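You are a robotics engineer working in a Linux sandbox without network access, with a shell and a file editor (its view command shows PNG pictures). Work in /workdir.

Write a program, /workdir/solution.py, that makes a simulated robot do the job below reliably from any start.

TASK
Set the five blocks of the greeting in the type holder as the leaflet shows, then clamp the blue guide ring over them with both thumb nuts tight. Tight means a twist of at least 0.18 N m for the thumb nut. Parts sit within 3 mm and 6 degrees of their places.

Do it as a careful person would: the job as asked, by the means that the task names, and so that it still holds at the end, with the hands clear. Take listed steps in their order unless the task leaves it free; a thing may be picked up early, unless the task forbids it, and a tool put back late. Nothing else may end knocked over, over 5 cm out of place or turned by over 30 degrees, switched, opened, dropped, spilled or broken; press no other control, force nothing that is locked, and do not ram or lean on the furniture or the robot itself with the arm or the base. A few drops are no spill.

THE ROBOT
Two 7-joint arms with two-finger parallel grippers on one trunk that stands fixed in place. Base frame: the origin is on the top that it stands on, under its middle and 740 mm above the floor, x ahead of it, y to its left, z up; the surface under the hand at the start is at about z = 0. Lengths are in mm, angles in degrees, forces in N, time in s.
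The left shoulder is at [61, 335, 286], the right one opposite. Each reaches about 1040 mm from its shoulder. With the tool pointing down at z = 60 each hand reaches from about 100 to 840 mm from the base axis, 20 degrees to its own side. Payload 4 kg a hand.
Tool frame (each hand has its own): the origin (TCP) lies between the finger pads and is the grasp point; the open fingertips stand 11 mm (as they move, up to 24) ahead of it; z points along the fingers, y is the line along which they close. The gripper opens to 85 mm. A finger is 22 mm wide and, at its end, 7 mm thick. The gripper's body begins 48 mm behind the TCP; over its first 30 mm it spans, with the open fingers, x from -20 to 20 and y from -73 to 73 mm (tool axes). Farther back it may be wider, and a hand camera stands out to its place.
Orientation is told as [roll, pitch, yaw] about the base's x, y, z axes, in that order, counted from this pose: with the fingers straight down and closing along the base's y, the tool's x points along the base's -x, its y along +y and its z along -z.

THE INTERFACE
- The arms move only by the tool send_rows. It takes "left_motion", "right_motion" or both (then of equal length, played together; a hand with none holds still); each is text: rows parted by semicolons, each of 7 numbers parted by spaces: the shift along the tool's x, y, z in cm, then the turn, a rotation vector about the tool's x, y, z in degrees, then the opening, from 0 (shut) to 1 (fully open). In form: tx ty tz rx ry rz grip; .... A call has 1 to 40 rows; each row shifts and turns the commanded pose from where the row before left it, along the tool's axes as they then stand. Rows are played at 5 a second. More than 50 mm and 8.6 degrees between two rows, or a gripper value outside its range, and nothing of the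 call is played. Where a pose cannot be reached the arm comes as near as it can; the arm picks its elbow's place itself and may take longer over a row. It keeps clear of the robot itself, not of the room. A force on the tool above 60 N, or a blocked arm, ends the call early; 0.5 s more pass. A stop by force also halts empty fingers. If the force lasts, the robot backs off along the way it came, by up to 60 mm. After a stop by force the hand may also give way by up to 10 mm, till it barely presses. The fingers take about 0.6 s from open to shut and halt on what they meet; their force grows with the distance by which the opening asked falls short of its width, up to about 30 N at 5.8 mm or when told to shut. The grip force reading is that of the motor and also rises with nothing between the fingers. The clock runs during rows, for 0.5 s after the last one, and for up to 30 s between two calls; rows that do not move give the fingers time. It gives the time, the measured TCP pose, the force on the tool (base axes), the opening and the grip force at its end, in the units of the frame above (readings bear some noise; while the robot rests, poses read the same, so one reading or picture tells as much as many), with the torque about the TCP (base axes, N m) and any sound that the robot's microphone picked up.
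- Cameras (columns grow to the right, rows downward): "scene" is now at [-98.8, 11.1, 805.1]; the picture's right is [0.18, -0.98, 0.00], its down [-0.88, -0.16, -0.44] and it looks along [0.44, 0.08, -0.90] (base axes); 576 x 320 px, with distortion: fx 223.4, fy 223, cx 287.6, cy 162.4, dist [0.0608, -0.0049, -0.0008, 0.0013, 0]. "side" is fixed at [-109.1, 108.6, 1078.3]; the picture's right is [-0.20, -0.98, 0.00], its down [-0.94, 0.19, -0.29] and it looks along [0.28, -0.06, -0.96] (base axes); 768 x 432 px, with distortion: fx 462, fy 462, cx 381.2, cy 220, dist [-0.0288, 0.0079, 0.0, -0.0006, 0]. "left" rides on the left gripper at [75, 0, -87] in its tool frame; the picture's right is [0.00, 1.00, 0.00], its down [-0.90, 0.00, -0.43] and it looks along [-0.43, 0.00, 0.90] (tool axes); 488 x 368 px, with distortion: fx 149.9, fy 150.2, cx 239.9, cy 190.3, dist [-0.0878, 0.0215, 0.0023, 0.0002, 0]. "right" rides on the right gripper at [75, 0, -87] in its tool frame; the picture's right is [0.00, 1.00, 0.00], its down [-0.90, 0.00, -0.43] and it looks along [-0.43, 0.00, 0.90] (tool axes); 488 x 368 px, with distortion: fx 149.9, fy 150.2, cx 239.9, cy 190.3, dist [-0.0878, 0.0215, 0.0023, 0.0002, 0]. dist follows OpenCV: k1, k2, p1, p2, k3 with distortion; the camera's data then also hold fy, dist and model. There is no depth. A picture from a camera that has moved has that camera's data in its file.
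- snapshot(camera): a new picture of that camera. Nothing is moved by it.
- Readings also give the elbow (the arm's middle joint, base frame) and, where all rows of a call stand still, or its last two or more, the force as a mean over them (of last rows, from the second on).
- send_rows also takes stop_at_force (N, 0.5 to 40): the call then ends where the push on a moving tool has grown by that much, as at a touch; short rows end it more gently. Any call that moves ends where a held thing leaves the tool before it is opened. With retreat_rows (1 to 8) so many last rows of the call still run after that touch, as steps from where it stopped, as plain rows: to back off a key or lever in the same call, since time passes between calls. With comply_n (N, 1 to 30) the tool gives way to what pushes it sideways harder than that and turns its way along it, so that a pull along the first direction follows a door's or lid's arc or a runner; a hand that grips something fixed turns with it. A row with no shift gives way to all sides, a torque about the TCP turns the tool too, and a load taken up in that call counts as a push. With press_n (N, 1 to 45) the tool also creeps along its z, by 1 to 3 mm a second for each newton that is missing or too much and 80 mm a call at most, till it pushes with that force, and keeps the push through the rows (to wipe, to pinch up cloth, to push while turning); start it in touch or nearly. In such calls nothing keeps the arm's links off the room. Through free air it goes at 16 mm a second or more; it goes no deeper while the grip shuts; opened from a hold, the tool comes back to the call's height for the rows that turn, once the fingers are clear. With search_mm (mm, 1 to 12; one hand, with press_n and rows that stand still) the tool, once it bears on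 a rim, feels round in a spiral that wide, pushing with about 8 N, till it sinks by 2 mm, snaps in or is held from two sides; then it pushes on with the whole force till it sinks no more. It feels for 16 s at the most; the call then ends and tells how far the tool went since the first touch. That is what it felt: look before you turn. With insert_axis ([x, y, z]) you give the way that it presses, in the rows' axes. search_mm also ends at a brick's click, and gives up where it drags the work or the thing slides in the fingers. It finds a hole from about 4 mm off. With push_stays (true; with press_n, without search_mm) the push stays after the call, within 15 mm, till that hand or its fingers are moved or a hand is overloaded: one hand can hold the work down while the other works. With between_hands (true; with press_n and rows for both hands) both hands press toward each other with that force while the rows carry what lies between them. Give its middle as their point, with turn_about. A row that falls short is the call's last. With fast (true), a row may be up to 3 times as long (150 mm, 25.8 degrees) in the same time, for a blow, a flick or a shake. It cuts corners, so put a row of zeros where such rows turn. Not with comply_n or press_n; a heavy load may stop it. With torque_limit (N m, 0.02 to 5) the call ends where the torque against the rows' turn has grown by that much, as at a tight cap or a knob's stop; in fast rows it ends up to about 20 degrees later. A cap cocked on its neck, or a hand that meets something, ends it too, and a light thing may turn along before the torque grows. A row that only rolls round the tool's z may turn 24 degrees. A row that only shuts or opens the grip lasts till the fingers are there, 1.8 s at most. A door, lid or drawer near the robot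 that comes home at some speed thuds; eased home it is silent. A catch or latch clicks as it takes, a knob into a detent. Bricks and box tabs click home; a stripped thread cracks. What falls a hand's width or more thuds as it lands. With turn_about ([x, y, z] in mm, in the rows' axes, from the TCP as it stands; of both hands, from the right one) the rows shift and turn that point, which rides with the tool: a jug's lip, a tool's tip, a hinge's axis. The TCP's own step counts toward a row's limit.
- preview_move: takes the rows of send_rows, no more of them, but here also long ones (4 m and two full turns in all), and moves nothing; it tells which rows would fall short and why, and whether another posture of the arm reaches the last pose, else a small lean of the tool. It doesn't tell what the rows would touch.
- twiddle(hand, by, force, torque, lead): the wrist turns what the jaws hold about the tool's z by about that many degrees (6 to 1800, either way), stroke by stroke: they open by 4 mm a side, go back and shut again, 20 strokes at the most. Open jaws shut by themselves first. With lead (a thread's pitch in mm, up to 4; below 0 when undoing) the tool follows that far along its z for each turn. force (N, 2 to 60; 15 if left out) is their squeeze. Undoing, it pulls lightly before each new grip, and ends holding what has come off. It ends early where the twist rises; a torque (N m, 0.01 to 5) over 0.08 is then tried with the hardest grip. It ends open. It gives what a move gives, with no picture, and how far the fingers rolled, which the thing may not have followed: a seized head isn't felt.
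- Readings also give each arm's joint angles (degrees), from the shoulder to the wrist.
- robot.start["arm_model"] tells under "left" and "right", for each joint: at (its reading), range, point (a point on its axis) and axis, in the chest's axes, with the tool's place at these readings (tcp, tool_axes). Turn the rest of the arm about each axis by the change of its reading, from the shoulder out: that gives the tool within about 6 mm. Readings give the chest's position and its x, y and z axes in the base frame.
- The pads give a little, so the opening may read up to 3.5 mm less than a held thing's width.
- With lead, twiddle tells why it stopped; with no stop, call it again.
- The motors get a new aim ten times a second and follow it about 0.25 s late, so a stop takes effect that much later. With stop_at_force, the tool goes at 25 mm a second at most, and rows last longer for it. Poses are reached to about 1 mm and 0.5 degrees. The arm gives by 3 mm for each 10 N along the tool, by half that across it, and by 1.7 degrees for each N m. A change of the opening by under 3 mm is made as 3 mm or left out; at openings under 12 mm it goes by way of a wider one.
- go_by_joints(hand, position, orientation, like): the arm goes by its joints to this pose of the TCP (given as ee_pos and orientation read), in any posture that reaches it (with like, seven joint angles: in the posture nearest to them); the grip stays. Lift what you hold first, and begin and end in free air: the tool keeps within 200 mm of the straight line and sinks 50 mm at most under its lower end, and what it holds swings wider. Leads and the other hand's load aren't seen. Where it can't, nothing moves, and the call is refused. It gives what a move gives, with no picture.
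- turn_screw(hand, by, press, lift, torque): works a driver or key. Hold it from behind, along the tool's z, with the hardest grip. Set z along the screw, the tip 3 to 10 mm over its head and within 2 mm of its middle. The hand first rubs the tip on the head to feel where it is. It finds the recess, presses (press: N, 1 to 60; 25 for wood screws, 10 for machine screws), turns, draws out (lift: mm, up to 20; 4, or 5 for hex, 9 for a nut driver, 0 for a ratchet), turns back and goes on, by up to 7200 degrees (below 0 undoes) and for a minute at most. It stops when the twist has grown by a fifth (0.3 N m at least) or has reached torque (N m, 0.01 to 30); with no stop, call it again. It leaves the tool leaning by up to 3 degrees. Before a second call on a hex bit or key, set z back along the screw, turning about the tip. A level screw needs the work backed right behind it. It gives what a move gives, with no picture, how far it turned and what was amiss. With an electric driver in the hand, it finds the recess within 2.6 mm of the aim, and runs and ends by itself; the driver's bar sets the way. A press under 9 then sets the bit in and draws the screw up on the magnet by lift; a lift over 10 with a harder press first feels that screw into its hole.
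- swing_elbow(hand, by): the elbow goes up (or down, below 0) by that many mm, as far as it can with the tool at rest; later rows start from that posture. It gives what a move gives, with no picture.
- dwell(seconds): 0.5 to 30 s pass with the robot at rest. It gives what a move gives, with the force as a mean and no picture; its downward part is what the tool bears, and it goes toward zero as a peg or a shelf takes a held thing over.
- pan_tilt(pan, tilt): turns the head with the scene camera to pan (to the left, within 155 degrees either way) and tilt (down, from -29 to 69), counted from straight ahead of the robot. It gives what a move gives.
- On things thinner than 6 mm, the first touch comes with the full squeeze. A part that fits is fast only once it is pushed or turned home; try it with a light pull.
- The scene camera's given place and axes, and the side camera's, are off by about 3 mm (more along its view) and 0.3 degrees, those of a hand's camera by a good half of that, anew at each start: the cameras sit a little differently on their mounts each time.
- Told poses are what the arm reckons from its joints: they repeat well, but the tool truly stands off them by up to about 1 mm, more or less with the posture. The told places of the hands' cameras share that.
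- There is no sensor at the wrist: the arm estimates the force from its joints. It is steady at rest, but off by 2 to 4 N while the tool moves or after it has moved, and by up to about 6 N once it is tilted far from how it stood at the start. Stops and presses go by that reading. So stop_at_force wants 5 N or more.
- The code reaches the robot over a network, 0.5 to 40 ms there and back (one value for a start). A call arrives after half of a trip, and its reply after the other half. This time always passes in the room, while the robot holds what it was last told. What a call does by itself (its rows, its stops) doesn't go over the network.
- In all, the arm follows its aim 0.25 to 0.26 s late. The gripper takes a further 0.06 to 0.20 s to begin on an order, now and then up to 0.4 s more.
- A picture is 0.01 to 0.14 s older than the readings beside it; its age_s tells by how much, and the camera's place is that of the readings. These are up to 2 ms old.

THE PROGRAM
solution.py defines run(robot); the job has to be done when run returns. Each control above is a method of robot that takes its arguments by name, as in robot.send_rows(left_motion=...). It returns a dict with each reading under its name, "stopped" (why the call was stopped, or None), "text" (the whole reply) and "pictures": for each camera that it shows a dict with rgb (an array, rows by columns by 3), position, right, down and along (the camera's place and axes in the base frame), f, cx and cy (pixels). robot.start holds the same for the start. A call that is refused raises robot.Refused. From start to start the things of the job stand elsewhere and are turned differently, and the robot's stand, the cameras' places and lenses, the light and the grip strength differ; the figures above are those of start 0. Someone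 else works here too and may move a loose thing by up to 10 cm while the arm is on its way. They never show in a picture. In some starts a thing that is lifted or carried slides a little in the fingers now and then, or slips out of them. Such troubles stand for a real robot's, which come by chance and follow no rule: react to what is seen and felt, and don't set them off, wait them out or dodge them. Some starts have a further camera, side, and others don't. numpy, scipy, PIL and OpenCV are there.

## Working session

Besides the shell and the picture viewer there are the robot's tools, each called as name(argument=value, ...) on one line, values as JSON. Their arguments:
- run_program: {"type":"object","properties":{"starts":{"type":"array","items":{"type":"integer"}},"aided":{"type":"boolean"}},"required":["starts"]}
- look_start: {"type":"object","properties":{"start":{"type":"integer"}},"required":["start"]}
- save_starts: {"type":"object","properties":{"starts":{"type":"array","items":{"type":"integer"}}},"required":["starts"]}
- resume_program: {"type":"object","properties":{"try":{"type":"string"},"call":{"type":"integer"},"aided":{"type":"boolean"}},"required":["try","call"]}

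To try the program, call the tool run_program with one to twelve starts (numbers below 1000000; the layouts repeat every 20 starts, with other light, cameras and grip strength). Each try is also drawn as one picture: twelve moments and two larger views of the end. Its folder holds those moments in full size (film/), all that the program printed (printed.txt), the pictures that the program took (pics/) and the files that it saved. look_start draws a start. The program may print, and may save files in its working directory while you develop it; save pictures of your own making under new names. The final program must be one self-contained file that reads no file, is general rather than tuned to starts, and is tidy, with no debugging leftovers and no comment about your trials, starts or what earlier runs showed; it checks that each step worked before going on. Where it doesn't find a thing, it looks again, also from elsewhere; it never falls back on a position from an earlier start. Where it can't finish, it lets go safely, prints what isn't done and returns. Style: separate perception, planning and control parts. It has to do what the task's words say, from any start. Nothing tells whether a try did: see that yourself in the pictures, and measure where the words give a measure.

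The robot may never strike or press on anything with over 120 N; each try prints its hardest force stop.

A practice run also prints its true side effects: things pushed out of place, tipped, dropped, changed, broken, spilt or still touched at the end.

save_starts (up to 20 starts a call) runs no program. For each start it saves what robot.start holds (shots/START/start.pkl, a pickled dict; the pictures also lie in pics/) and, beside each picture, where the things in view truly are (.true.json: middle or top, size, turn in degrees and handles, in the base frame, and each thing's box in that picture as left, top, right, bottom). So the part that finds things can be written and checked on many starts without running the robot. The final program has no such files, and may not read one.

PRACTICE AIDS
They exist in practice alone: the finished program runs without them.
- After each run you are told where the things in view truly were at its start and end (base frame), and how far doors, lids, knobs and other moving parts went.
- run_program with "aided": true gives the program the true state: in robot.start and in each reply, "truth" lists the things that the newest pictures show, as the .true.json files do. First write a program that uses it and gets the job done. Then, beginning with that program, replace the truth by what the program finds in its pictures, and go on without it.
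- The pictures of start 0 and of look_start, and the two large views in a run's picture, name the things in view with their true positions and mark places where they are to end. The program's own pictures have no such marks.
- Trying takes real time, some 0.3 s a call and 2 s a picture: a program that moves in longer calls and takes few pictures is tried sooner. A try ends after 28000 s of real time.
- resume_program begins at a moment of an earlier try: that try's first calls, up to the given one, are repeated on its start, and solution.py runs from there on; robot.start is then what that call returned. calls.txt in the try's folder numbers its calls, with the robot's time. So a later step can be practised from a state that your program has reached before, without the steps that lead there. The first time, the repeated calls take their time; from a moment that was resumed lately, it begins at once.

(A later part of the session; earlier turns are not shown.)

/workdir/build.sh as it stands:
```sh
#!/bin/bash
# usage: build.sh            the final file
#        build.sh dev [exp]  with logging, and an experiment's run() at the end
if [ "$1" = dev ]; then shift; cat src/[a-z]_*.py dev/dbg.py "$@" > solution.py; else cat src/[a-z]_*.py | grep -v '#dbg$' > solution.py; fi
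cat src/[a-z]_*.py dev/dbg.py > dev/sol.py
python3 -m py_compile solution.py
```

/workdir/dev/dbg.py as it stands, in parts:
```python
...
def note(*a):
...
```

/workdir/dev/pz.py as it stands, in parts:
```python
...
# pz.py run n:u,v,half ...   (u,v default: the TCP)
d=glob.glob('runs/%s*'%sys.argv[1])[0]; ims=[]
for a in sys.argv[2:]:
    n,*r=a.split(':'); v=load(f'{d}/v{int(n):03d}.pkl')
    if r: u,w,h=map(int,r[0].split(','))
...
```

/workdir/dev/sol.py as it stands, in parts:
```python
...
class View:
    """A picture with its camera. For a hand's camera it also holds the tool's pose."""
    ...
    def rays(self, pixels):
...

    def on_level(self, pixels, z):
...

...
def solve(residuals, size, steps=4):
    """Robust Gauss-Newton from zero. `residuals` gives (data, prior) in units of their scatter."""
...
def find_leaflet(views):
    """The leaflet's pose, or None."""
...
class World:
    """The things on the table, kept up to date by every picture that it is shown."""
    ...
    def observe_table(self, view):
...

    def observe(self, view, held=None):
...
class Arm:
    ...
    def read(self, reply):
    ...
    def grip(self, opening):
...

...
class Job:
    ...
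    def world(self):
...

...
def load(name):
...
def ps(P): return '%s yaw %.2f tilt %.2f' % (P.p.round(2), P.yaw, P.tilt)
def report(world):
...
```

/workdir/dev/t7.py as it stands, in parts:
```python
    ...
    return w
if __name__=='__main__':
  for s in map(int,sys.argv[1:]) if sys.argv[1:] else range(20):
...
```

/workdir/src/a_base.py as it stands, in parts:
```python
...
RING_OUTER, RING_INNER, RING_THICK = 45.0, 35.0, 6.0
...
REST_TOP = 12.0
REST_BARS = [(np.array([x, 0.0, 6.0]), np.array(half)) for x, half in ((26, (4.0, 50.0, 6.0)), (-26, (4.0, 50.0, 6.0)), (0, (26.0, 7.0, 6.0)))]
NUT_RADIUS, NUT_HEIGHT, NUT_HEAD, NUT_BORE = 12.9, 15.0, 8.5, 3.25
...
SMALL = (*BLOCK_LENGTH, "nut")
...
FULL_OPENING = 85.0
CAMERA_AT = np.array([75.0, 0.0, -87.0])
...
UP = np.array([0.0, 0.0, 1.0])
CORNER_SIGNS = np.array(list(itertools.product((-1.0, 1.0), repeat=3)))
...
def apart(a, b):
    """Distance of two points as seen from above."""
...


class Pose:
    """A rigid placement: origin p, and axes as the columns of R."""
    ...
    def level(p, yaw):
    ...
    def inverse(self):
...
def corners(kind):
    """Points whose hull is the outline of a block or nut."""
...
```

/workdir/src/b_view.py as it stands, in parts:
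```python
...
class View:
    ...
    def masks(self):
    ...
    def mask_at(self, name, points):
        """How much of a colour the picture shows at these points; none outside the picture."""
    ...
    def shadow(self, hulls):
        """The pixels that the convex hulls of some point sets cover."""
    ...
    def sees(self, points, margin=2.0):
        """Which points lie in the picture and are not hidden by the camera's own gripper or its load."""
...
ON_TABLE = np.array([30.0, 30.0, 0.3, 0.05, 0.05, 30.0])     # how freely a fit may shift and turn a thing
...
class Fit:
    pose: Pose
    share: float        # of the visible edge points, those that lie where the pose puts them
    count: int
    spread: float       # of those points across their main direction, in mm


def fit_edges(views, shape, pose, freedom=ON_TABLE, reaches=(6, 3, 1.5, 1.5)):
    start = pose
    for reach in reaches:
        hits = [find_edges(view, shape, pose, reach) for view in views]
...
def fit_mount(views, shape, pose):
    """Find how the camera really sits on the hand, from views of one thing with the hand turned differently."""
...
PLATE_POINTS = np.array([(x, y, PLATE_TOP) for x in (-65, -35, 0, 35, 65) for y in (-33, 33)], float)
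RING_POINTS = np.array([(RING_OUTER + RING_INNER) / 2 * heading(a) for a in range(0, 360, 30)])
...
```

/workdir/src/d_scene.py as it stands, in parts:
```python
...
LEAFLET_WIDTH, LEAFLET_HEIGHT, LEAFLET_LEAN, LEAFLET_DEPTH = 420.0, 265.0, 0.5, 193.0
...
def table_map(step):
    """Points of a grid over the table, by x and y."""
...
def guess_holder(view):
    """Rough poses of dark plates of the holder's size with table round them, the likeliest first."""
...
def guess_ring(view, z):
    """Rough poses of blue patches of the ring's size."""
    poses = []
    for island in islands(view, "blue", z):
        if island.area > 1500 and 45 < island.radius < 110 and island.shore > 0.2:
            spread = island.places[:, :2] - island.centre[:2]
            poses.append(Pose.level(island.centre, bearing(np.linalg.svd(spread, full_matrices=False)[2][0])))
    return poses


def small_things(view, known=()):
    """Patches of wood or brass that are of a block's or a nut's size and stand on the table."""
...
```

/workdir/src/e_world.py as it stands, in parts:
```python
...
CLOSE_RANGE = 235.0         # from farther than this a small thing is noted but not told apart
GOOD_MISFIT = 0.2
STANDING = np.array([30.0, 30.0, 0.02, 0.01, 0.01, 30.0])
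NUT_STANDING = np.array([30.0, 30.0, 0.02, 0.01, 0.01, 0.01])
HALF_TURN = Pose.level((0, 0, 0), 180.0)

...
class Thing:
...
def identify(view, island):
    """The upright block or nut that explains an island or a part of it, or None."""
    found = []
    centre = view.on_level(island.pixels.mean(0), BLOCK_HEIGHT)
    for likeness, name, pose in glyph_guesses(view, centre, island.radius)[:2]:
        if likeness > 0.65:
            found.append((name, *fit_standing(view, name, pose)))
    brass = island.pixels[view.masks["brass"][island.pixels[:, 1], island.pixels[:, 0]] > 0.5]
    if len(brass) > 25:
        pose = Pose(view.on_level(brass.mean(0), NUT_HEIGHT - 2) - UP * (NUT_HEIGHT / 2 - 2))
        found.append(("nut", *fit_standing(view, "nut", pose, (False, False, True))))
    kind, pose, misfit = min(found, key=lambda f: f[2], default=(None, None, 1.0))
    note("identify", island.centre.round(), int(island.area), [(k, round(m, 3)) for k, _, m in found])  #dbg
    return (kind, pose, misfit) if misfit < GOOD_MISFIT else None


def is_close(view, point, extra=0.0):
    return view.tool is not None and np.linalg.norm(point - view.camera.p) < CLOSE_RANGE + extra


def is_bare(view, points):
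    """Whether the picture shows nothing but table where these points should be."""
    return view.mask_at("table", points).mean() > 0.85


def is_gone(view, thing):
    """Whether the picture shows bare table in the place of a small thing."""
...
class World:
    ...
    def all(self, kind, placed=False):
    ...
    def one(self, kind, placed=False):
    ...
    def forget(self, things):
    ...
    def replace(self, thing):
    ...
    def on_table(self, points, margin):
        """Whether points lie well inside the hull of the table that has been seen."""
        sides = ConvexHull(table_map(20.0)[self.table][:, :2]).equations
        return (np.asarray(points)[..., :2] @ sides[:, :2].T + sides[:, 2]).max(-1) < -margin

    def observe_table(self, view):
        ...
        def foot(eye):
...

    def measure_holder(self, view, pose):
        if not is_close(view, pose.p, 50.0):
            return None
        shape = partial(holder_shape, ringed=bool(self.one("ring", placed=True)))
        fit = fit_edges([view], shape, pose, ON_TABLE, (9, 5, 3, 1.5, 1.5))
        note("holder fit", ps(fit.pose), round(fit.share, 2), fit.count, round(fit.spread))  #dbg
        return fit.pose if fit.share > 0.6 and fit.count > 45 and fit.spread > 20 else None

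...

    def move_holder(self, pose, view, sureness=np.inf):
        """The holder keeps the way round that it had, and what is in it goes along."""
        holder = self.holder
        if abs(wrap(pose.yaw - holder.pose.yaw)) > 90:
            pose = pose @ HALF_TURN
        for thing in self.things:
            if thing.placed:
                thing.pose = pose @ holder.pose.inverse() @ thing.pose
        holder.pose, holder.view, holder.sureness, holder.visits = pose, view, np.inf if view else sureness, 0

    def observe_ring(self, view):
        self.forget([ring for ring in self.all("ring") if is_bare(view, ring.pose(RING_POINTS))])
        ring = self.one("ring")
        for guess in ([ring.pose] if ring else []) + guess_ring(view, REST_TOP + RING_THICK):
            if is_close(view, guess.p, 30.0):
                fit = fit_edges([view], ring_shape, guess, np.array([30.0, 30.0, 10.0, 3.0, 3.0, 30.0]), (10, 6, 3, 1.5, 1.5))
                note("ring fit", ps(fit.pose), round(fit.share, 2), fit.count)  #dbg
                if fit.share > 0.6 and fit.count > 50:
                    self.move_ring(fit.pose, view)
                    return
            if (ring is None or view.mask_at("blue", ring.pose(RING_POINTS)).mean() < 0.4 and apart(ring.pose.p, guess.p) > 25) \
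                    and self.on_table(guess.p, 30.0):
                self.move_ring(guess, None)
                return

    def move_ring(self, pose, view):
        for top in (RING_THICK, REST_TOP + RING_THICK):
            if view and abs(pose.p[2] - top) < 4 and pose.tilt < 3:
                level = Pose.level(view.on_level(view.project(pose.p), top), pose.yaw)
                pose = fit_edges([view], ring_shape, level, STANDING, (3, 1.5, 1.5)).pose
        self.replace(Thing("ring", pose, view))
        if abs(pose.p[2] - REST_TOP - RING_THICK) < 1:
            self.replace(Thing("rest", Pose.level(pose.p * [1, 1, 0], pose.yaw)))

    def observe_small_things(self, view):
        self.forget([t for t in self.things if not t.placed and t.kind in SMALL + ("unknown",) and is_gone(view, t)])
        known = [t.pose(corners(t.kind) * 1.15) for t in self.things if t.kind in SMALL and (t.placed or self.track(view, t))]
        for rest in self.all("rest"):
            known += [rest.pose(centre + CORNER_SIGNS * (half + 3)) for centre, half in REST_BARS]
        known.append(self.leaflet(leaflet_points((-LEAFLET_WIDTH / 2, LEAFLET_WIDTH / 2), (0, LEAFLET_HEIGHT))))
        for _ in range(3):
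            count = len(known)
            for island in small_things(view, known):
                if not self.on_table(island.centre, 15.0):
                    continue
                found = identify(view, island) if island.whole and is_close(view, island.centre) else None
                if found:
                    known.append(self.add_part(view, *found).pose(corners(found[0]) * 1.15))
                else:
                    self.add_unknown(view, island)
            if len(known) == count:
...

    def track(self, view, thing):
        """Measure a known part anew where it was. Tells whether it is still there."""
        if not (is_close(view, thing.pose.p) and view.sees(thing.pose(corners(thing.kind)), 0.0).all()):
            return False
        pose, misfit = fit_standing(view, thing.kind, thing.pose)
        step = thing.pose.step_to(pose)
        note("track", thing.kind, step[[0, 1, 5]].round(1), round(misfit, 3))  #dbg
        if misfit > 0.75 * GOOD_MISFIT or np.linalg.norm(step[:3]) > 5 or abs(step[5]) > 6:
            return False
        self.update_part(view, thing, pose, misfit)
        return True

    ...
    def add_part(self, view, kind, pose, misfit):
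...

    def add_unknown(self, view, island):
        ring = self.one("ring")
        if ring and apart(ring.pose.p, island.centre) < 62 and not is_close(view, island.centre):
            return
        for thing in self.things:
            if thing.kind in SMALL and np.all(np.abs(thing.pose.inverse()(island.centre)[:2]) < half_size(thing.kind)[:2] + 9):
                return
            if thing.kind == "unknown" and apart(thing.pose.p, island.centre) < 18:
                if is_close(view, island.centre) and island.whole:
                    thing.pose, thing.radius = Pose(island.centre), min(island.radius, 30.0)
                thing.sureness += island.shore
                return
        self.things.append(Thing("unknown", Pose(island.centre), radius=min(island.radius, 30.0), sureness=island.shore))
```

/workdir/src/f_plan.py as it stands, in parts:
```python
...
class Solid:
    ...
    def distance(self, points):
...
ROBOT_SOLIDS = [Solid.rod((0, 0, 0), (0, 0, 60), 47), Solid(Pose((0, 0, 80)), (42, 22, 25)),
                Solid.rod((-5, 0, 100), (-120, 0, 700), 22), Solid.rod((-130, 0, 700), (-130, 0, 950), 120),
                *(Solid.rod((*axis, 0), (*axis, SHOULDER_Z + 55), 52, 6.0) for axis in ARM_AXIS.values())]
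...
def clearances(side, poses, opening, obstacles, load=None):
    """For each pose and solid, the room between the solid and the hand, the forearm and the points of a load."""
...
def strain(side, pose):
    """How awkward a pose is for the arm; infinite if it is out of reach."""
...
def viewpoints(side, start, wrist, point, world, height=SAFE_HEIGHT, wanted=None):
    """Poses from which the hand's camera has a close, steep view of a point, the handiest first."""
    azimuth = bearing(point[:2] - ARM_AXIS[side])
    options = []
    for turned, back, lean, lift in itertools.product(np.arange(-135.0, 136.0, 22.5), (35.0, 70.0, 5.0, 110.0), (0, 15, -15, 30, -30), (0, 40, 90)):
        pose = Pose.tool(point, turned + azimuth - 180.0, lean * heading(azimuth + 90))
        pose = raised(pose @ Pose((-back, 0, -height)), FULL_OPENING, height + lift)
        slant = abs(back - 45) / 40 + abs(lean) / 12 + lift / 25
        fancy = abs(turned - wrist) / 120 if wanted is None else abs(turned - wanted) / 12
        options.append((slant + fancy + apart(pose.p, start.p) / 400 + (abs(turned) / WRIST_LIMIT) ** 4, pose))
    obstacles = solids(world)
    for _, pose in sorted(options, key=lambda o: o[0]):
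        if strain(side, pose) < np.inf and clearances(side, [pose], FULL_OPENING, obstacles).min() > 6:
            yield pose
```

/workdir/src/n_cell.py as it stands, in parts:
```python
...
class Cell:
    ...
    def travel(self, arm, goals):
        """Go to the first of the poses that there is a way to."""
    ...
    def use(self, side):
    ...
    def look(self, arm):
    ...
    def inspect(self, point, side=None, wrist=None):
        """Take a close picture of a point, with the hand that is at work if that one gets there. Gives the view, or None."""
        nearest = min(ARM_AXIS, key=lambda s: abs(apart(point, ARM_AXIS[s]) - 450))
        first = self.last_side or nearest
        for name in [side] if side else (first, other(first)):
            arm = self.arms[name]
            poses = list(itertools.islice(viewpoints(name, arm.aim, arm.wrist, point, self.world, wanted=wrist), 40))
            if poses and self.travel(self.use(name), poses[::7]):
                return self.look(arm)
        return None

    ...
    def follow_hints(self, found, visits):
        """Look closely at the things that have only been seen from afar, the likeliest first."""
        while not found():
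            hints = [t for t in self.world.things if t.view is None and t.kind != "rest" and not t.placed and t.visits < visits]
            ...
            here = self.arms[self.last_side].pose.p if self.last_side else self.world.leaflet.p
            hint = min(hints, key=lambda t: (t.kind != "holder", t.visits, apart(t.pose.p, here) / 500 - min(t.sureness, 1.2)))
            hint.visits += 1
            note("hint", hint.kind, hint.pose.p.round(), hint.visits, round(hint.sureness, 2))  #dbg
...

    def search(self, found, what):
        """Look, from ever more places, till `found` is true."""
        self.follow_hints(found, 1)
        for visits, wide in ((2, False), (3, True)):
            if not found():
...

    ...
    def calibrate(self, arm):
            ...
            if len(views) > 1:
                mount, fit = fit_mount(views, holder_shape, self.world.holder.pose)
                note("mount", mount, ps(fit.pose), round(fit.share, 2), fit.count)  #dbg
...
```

View /workdir/dev/v.png

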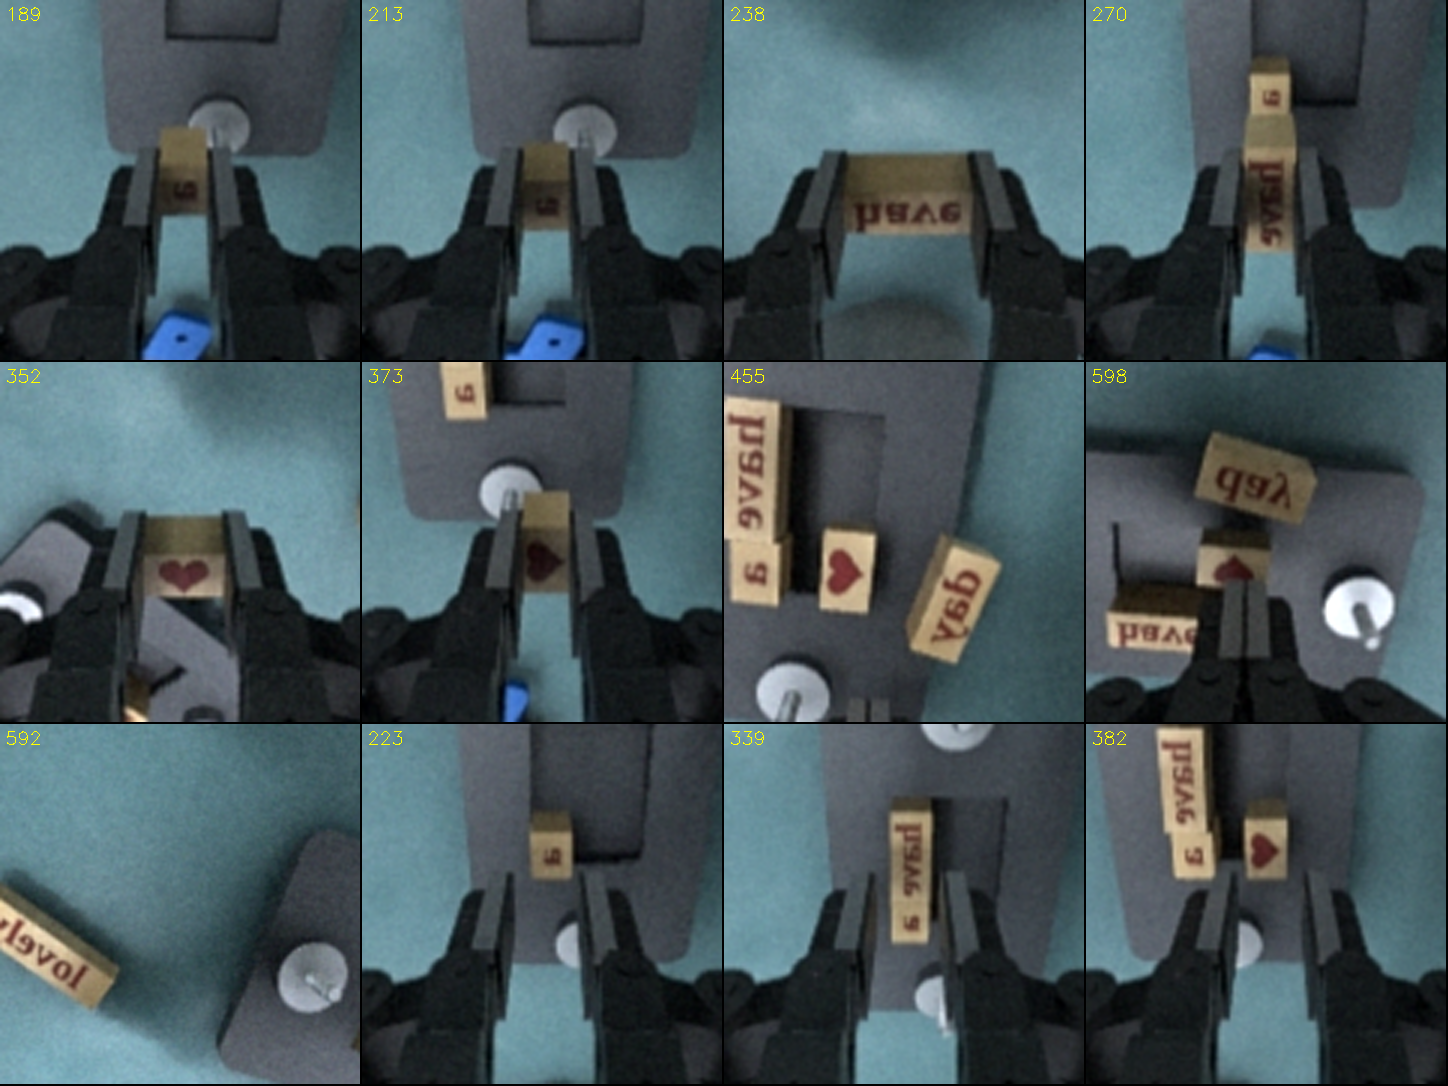

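```bash
cd /workdir; cat runs/011_start0/pics/006_scene.json | cut -c1-600; cat > dev/rp.py <<'E'
from sol import *
import glob,json,sys,os
from PIL import Image
def pic(f):
    d=json.load(open(f[:-4]+'.json')); d['rgb']=np.array(Image.open(f).convert('RGB')); return d
def fixed(d): return [(f,View(pic(f))) for f in sorted(glob.glob(d+'/pics/*_s*.png'))]
if __name__=='__main__':
    d=glob.glob('runs/%s*'%sys.argv[1])[0]
    F=fixed(d); w=World(find_leaflet([v for f,v in F[:2]]))
    for f,v in F[:2]: w.observe_table(v)
    for f,v in F[2:4]:
        print(f); w.observe(v); report(w)
    for n in sys.argv[2:]:
        print('view',n); before=set(map(id,w.things)); w.observe(load(f'{d}/v{int(n):03d}.pkl'))
        for t in w.things:
            if id(t) not in before: print('      NEW',t.kind,ps(t.pose),t.radius)
E
python3 dev/rp.py 011 9 12 15 2>&1 | cut -c1-160
```

```text
{"position": [-98.8, 11.1, 805.1], "right": [0.1774, -0.9841, 0.0], "down": [-0.8827, -0.1591, -0.4422], "along": [0.4352, 0.0785, -0.8969], "f": 223.4, "cx": 287.6, "cy": 162.4, "fy": 223.0, "dist": [0.0608, -0.0049, -0.0008, 0.0013, 0], "model": "radial", "age_s": 0.03}
runs/011_start0/pics/006_scene.png
   [0] leaflet [480. -16.   0.] yaw -89.00 tilt 0.00
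   [0] thing holder [252. 112.   0.] yaw 102.00 tilt 0.00 False 1.7
   [0] thing ring [ 265.01 -138.48   18.  ] yaw 80.39 tilt 0.00 False 0.0
   [0] thing rest [ 265.01 -138.48    0.  ] yaw 80.39 tilt 0.00 False 0.0
   [0] thing unknown [406.5  112.19  12.  ] yaw 0.00 tilt 0.00 False 1.0
   [0] thing unknown [425.75 -46.14  12.  ] yaw 0.00 tilt 0.00 False 1.0
   [0] thing unknown [390.2   23.15  12.  ] yaw 0.00 tilt 0.00 False 1.0
   [0] thing unknown [264.95 263.43  12.  ] yaw 0.00 tilt 0.00 False 1.0
   [0] thing unknown [203.59 257.31  12.  ] yaw 0.00 tilt 0.00 False 1.0
   [0] thing unknown [102.43 135.91  12.  ] yaw 0.00 tilt 0.00 False 1.0
runs/011_start0/pics/007_side.png
   [0] leaflet [480. -16.   0.] yaw -89.00 tilt 0.00
   [0] thing holder [252. 112.   0.] yaw 102.00 tilt 0.00 False 1.85
   [0] thing ring [ 265.01 -138.48   18.  ] yaw 80.39 tilt 0.00 False 0.0
   [0] thing rest [ 265.01 -138.48    0.  ] yaw 80.39 tilt 0.00 False 0.0
   [0] thing unknown [406.5  112.19  12.  ] yaw 0.00 tilt 0.00 False 2.0
   [0] thing unknown [425.75 -46.14  12.  ] yaw 0.00 tilt 0.00 False 2.0
   [0] thing unknown [390.2   23.15  12.  ] yaw 0.00 tilt 0.00 False 2.0
   [0] thing unknown [264.95 263.43  12.  ] yaw 0.00 tilt 0.00 False 2.0
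   [0] thing unknown [203.59 257.31  12.  ] yaw 0.00 tilt 0.00 False 2.0
   [0] thing unknown [102.43 135.91  12.  ] yaw 0.00 tilt 0.00 False 2.0
   [0] thing unknown [81.81 26.51 12.  ] yaw 0.00 tilt 0.00 False 0.67
view 9
   [0] holder fit [252.55 106.64  -2.13] yaw 101.43 tilt 0.03 0.95 187 34
   [0] identify [261. 258.  12.] 774 [('heart', 0.136), ('a', 0.217)]
   [0] sureness heart 0.27
      NEW unknown [97.83 15.5  12.  ] yaw 0.00 tilt 0.00 20.848721946593542
      NEW heart [261.15 254.5   11.48] yaw -32.88 tilt 0.00 0.0
      NEW unknown [406.72 -45.57  12.  ] yaw 0.00 tilt 0.00 15.77708353647716
view 12
   [0] holder fit [252.81 106.99  -1.8 ] yaw 101.42 tilt 0.01 0.89 49 10
   [0] identify [404. 107.  12.] 552 [('day', 0.053), ('heart', 0.231)]
   [0] sureness day 0.73
   [0] identify [389.  22.  12.] 661 [('a', 0.193), ('nut', 0.082)]
      NEW ring [286.7  -91.22  18.  ] yaw -71.07 tilt 0.00 0.0
      NEW rest [286.7  -91.22   0.  ] yaw -71.07 tilt 0.00 0.0
      NEW day [402.93 108.48  11.49] yaw 158.25 tilt 0.00 0.0
      NEW nut [389.09  21.54   7.49] yaw 0.00 tilt 0.00 0.0
      NEW unknown [545.22   3.06  12.  ] yaw 0.00 tilt 0.00 13.481370477661748
view 15
   [0] holder fit [252.55 106.64  -2.13] yaw 101.43 tilt 0.03 0.0 0 0
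   [0] ring fit [ 278.63 -102.51   12.74] yaw -55.72 tilt 1.33 0.07 11
   [0] ring fit [ 264.81 -141.96   13.94] yaw -100.60 tilt 0.04 0.99 138
   [0] track nut [ 0.4 -3.2 -0. ] 0.124
   [0] identify [558.   8.  12.] 570 [('a', 0.43), ('heart', 0.333)]
   [0] identify [423. -50.  12.] 574 [('heart', 0.329), ('nut', 0.081)]
   [0] identify [ 318. -121.   12.] 102 []
   [0] identify [558.   8.  12.] 570 [('a', 0.43), ('heart', 0.333)]
   [0] identify [ 318. -121.   12.] 102 []
      NEW ring [ 264.81 -141.96   13.94] yaw -100.60 tilt 0.04 0.0
      NEW nut [422.67 -49.65   7.49] yaw 0.00 tilt 0.00 0.0
      NEW unknown [ 318.35 -120.79   12.  ] yaw 0.00 tilt 0.00 8.773229779101648
```

```bash
cd /workdir; cat > dev/t8.py <<'E'
from sol import *
a,b=load('runs/011_start0/v021.pkl'),load('runs/011_start0/v024.pkl')
print(a.camera.p,b.camera.p)
def tri(vs,px):
    A=np.zeros((3,3));B=np.zeros(3)
    for v,p in zip(vs,px):
        r=v.rays(np.array(p,float)); r/=np.linalg.norm(r); M=np.eye(3)-np.outer(r,r); A+=M; B+=M@v.camera.p
    return np.linalg.solve(A,B)
print(tri((a,b),((132,216),(642-490,236))), tri((a,b),((224,160),(733-490,192))))
for z in (60,80,105): print(z,a.on_level(np.array([[132,216],[224,160]]),z))
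E
python3 dev/t8.py
```

```text
[ 61.2  33.7 151.9] [ 47.   33.2 152.1]
[ 70.03 -19.41 105.22] [ 69.58  23.37 102.51]
60 [[ 78.63 -71.25  60.  ]
 [ 76.84  14.04  60.  ]]
80 [[ 74.84 -48.41  80.  ]
 [ 73.44  18.32  80.  ]]
105 [[ 70.09 -19.86 105.  ]
 [ 69.18  23.67 105.  ]]
```

```bash
cd /workdir; python3 - <<'E'
p='/workdir/src/e_world.py'; s=open(p).read()
s=s.replace('''GOOD_MISFIT = 0.2
''','''GOOD_MISFIT = 0.15
''')
s=s.replace('''    brass = island.pixels[view.masks["brass"][island.pixels[:, 1], island.pixels[:, 0]] > 0.5]
    if len(brass) > 25:
        pose = Pose(view.on_level(brass.mean(0), NUT_HEIGHT - 2) - UP * (NUT_HEIGHT / 2 - 2))
''','''    brass = island.pixels[(view.masks["brass"][island.pixels[:, 1], island.pixels[:, 0]] > 0.5) | (island.radius < 20)]
    if len(brass) > 25:
        pose = Pose(view.on_level(brass.mean(0), NUT_HEIGHT - 3) - UP * (NUT_HEIGHT / 2 - 3))
''')
s=s.replace('''def is_close(view, point, extra=0.0):
    return view.tool is not None and np.linalg.norm(point - view.camera.p) < CLOSE_RANGE + extra
''','''def is_close(view, point, extra=0.0):
    """Whether a hand's camera looks down on a point from near by."""
    sight = point - view.camera.p
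    return view.tool is not None and np.linalg.norm(sight) < CLOSE_RANGE + extra and apart(point, view.camera.p) < extra - 1.15 * sight[2]
''')
a=s.index("    def measure_holder"); b=s.index("    def move_holder")
s=s[:a]+'''    def fit_holder(self, view, pose):
        shape = partial(holder_shape, ringed=bool(self.one("ring", placed=True)))
        fit = fit_edges([view], shape, on_floor(pose), ON_TABLE, (9, 5, 3, 1.5, 1.5))
        note("holder fit", ps(fit.pose), round(fit.share, 2), fit.count, round(fit.spread))  #dbg
        return fit

    def observe_holder(self, view):
        holder = self.holder
        if holder and is_close(view, holder.pose.p, 30.0) and view.sees(holder.pose(PLATE_POINTS)).sum() > 2:
            fit = self.fit_holder(view, holder.pose)
            if fit.is_sure:
                self.move_holder(fit.pose, view)
            if fit.share > 0.6:
                return
            holder.view, holder.sureness = None, 0.0
        elif holder and view.mask_at("table", holder.pose(PLATE_POINTS)).mean() > 0.45:
            holder.view, holder.sureness = None, 0.0
        elif holder and holder.view:
            return
        for guess, score in guess_holder(view):
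            fit = self.fit_holder(view, guess) if is_close(view, guess.p, 30.0) else None
            sure = fit is not None and fit.is_sure
            if sure or score > max(1.33, holder.sureness if holder else 0.0):
                if holder is None:
                    self.things.append(Thing("holder", guess))
                self.move_holder(fit.pose if sure else guess, view if sure else None, score)
                return

'''+s[b:]
s=s.replace("def move_holder(self, pose, view, sureness=np.inf):","def move_holder(self, pose, view, sureness=0.0):").replace("pose, view, np.inf if view else sureness, 0","pose, view, sureness, 0")
a=s.index("    def observe_ring"); b=s.index("    def track(")
s=s[:a]+'''    def observe_ring(self, view):
        ring = self.one("ring")
        shown = ring is not None and view.sees(ring.pose(RING_POINTS)).mean() > 0.6
        if shown and view.mask_at("table", ring.pose(RING_POINTS)).mean() > 0.5:
            self.forget([ring])
            ring, shown = None, False
        guesses = [guess for guess in guess_ring(view, REST_TOP + RING_THICK) if self.on_table(guess.p, 30.0)]
        for guess in ([ring.pose] if shown else []) + guesses:
            if is_close(view, guess.p, 30.0):
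                fit = fit_edges([view], ring_shape, guess, RING_FREEDOM, (10, 6, 3, 1.5, 1.5))
                note("ring fit", ps(fit.pose), round(fit.share, 2), fit.count, round(fit.spread))  #dbg
                if fit.is_sure:
                    self.move_ring(fit.pose, view)
                    return
        if guesses and (ring is None or shown and apart(ring.pose.p, guesses[0].p) > 25):
            self.move_ring(guesses[0], None)

    def move_ring(self, pose, view):
        self.replace(Thing("ring", pose, view))
        if REST_TOP < pose.p[2] < REST_TOP + 2 * RING_THICK and pose.tilt < 4:
            self.replace(Thing("rest", on_floor(pose)))

    def observe_small_things(self, view):
        self.forget([t for t in self.things if not t.placed and t.kind in SMALL + ("unknown",) and is_gone(view, t)])
        known = [t.pose(corners(t.kind) * 1.15) for t in self.things if t.kind in SMALL and (t.placed or self.track(view, t))]
        for rest in self.all("rest"):
            known += [rest.pose(centre + CORNER_SIGNS * (half + 4)) for centre, half in REST_BARS]
        for _ in range(3):
            count = len(known)
            for island in small_things(view, known):
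                if not self.on_table(island.centre, 15.0) or not island.whole:
                    continue
                found = identify(view, island) if is_close(view, island.centre) else None
                if found:
                    known.append(self.add_part(view, *found).pose(corners(found[0]) * 1.15))
                elif view.tool is None or is_close(view, island.centre, 70.0):
                    self.add_unknown(view, island)
            if len(known) == count:
                break

'''+s[b:]
s=s.replace("misfit > 0.75 * GOOD_MISFIT or","misfit > GOOD_MISFIT or")
a=s.index("    def add_unknown")
s=s[:a]+'''    def add_unknown(self, view, island):
        ring = self.one("ring")
        if ring and apart(ring.pose.p, island.centre) < 62 and not is_close(view, island.centre):
            return
        parts = view.shadow([t.pose(corners(t.kind) * 1.3) for t in self.things if t.kind in SMALL])
        if parts[island.pixels[:, 1], island.pixels[:, 0]].mean() > 0.6:
            return
        thing = next((t for t in self.all("unknown") if apart(t.pose.p, island.centre) < 22), None)
        if thing is None:
            self.things.append(Thing("unknown", Pose(island.centre), radius=min(island.radius, 30.0), sureness=island.shore))
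            return
        if is_close(view, island.centre):
            thing.pose, thing.radius = Pose(island.centre), min(island.radius, 30.0)
        thing.sureness += island.shore


'''
s=s.replace('''        """Whether points lie well inside the hull of the table that has been seen."""
        sides = ConvexHull(table_map(20.0)[self.table][:, :2]).equations
        return (np.asarray(points)[..., :2] @ sides[:, :2].T + sides[:, 2]).max(-1) < -margin
''','''        """Whether points lie well inside the hull of the table that has been seen, and not behind the leaflet's foot."""
        sides = ConvexHull(table_map(20.0)[self.table][:, :2]).equations
        along, behind, _ = np.moveaxis(self.leaflet.inverse()(points), -1, 0)
        inside = (np.asarray(points)[..., :2] @ sides[:, :2].T + sides[:, 2]).max(-1) < -margin
        return inside & ((behind < 0) | (np.abs(along) > LEAFLET_WIDTH / 2 + 0.6 * behind))
''')
s=s.replace('''def is_bare(view, points):
    """Whether the picture shows nothing but table where these points should be."""
    return view.mask_at("table", points).mean() > 0.85
''','''def on_floor(pose):
    return Pose.level(pose.p * [1, 1, 0], pose.yaw)
''')
s=s.replace('''HALF_TURN =''','''RING_FREEDOM = np.array([30.0, 30.0, 10.0, 3.0, 3.0, 30.0])
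HALF_TURN =''')
open(p,'w').write(s)

p='/workdir/src/b_view.py'; s=open(p).read()
s=s.replace('''    spread: float       # of those points across their main direction, in mm
''','''    spread: float       # of those points across their main direction, in mm

    @property
    def is_sure(self):
        return self.share > 0.6 and self.count > 50 and self.spread > 20
''')
open(p,'w').write(s)
p='/workdir/src/d_scene.py'; s=open(p).read()
s=s.replace("if island.area > 1500 and 45 < island.radius < 110 and island.shore > 0.2:","if island.area > 2200 and 55 < island.radius < 110 and island.shore > 0.2:")
open(p,'w').write(s)

p='/workdir/src/f_plan.py'; s=open(p).read()
s=s.replace('''        if strain(side, pose) < np.inf and clearances(side, [pose], FULL_OPENING, obstacles).min() > 6:
            yield pose''','''        sight = np.linspace(pose(CAMERA_AT), point, 12)[:8]
        if strain(side, pose) < np.inf and clearances(side, [pose], FULL_OPENING, obstacles).min() > 6 \\
                and all(solid.distance(sight).min() > 35 for solid in ROBOT_SOLIDS):
            yield pose''')
open(p,'w').write(s)

p='/workdir/src/n_cell.py'; s=open(p).read()
s=s.replace("fit_mount(views, holder_shape, self.world.holder.pose)","fit_mount(views, holder_shape, on_floor(self.world.holder.pose))")
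s=s.replace('''            hint = min(hints, key=lambda t: (t.kind != "holder", t.visits, apart(t.pose.p, here) / 500 - min(t.sureness, 1.2)))
''','''            hint = min(hints, key=lambda t: t.visits + apart(t.pose.p, here) / 500 + apart(t.pose.p, self.world.leaflet.p) // 600
                       - min(t.sureness, 1.5) - {"holder": 4, "ring": 1.5}.get(t.kind, 0))
''')
s=s.replace('''        self.follow_hints(found, 1)
        for visits, wide in ((2, False), (3, True)):''','''        self.follow_hints(found, 2)
        for visits, wide in ((3, False), (4, True)):''')
s=s.replace('''            if poses and self.travel(self.use(name), poses[::7]):
                return self.look(arm)
''','''            if poses and not arm.load and arm.asked_opening < 40:
                arm.grip(FULL_OPENING)
            if poses and self.travel(self.use(name), poses[::7]):
                return self.look(arm)
''')
open(p,'w').write(s)
E
./build.sh dev; python3 dev/rp.py 011 9 12 15 21 24 27 36 42 45 131 134 2>&1 | cut -c1-160 | grep -v "thing"
```

```text
runs/011_start0/pics/006_scene.png
   [0] leaflet [480. -16.   0.] yaw -89.00 tilt 0.00
runs/011_start0/pics/007_side.png
   [0] leaflet [480. -16.   0.] yaw -89.00 tilt 0.00
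view 9
   [0] holder fit [252.55 106.64  -2.13] yaw 101.43 tilt 0.03 0.95 187 34
   [0] identify [261. 258.  12.] 774 [('heart', 0.136), ('a', 0.217)]
   [0] sureness heart 0.27
      NEW heart [261.15 254.5   11.48] yaw -32.88 tilt 0.00 0.0
view 12
   [0] holder fit [253.47 107.76  -0.45] yaw 101.91 tilt 0.02 0.85 47 10
   [0] identify [404. 107.  12.] 552 [('day', 0.053), ('heart', 0.231), ('nut', 0.373)]
   [0] sureness day 0.73
   [0] identify [389.  22.  12.] 661 [('a', 0.193), ('nut', 0.082)]
      NEW day [402.93 108.48  11.49] yaw 158.25 tilt 0.00 0.0
      NEW nut [389.09  21.54   7.49] yaw 0.00 tilt 0.00 0.0
view 15
   [0] ring fit [ 264.81 -141.96   13.94] yaw -100.60 tilt 0.04 0.99 138 25
   [0] track nut [ 0.4 -3.2 -0. ] 0.124
   [0] identify [423. -50.  12.] 574 [('heart', 0.329), ('nut', 0.081)]
      NEW ring [ 264.81 -141.96   13.94] yaw -100.60 tilt 0.04 0.0
      NEW rest [ 264.81 -141.96    0.  ] yaw -100.60 tilt 0.00 0.0
      NEW nut [422.67 -49.65   7.49] yaw 0.00 tilt 0.00 0.0
view 21
   [0] holder fit [249.07 104.76  -0.43] yaw 101.61 tilt 0.04 0.81 54 11
   [0] identify [100. 131.  12.] 520 [('a', 0.112), ('heart', 0.273), ('nut', 0.301)]
   [0] sureness a 0.13
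   [0] identify [84. 16. 12.] 389 [('have', 0.281), ('heart', 0.277)]
   [0] identify [84. 16. 12.] 389 [('have', 0.281), ('heart', 0.277)]
      NEW a [ 99.51 128.42  11.49] yaw 146.37 tilt 0.00 0.0
view 24
   [0] track a [-0.4 -0.1 -0.8] 0.109
   [0] sureness a 0.26
   [0] identify [80. 23. 12.] 187 [('a', 0.235), ('heart', 0.254), ('nut', 0.457)]
view 27
   [0] holder fit [248.4  107.53  -0.24] yaw 99.49 tilt 0.01 0.91 48 10
   [0] track a [ 1.4  2.7 -7.8] 0.387
   [0] identify [201. 253.  12.] 1076 [('lovely', 0.091), ('heart', 0.252)]
   [0] sureness lovely 0.38
   [0] identify [101. 132.  12.] 517 [('a', 0.103), ('heart', 0.272), ('nut', 0.297)]
   [0] sureness a 0.09
      NEW lovely [199.59 251.89  11.46] yaw -97.51 tilt 0.01 0.0
      NEW a [102.44 135.04  11.5 ] yaw 146.80 tilt 0.00 0.0
view 36
   [0] track nut [3.2 2.7 0. ] 0.071
   [0] identify [406. 110.  12.] 855 [('day', 0.1), ('have', 0.171)]
   [0] sureness day 0.15
   [0] identify [394.  22.  12.] 593 [('a', 0.189), ('nut', 0.09)]
      NEW day [406.9  108.55  11.49] yaw 157.82 tilt 0.00 0.0
      NEW nut [392.53  21.24   7.5 ] yaw -0.00 tilt 0.00 0.0
view 42
   [0] holder fit [250.67 109.19  -2.39] yaw 101.48 tilt 0.14 0.88 114 24
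   [0] track a [-2.   0.1 -0.1] 0.064
   [0] sureness a 0.38
view 45
   [0] track nut [-0.5  0.4 -0. ] 0.066
   [0] track day [-0.8 -0.7 -0.4] 0.112
   [0] sureness day 0.36
   [0] track nut [-0.5 -0.3  0. ] 0.096
view 131
   [0] holder fit [247.38 107.1   -0.42] yaw 101.98 tilt 0.02 0.89 66 12
   [0] identify [83. 12. 12.] 574 [('have', 0.066), ('day', 0.083)]
   [0] sureness have 0.64
      NEW have [82.15 12.55 11.49] yaw 116.10 tilt 0.00 0.0
view 134
   [0] track nut [-2.2 -1.8 -0. ] 0.089
   [0] track nut [-2.5 -1.7  0. ] 0.087
```

```bash
cd /workdir && ls && wc -l src/*.py && cat build.sh && ls runs | tail -5 && ls dev
```

```text
__pycache__
backup
build.sh
dev
pics
runs
shots
solution.py
src
start0
   155 src/a_base.py
   330 src/b_view.py
   277 src/c_block.py
   151 src/d_scene.py
   245 src/e_world.py
   234 src/f_plan.py
   222 src/g_grasp.py
   176 src/m_arm.py
   141 src/n_cell.py
   275 src/o_skills.py
   152 src/z_job.py
  2358 total
#!/bin/bash
# usage: build.sh            the final file
#        build.sh dev [exp]  with logging, and an experiment's run() at the end
if [ "$1" = dev ]; then shift; cat src/[a-z]_*.py dev/dbg.py "$@" > solution.py; else cat src/[a-z]_*.py | grep -v '#dbg$' > solution.py; fi
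cat src/[a-z]_*.py dev/dbg.py > dev/sol.py
python3 -m py_compile solution.py
007_start0
008_start0
009_start0
010_start0
011_start0
dbg.py
exp3.py
exp4.py
exp5.py
exp6.py
exp7.py
expc.py
faces.pkl
geo.py
geo2.py
glyphs.txt
lib0.py
mkglyph.py
pv.py
pz.py
rp.py
scenes0.png
scenes1.png
sol.py
t1.py
t2.py
t3.py
t4.py
t5.py
t6.py
t7.py
t8.py
tab.py
truth.py
v.png
v2.png
vis.py
```

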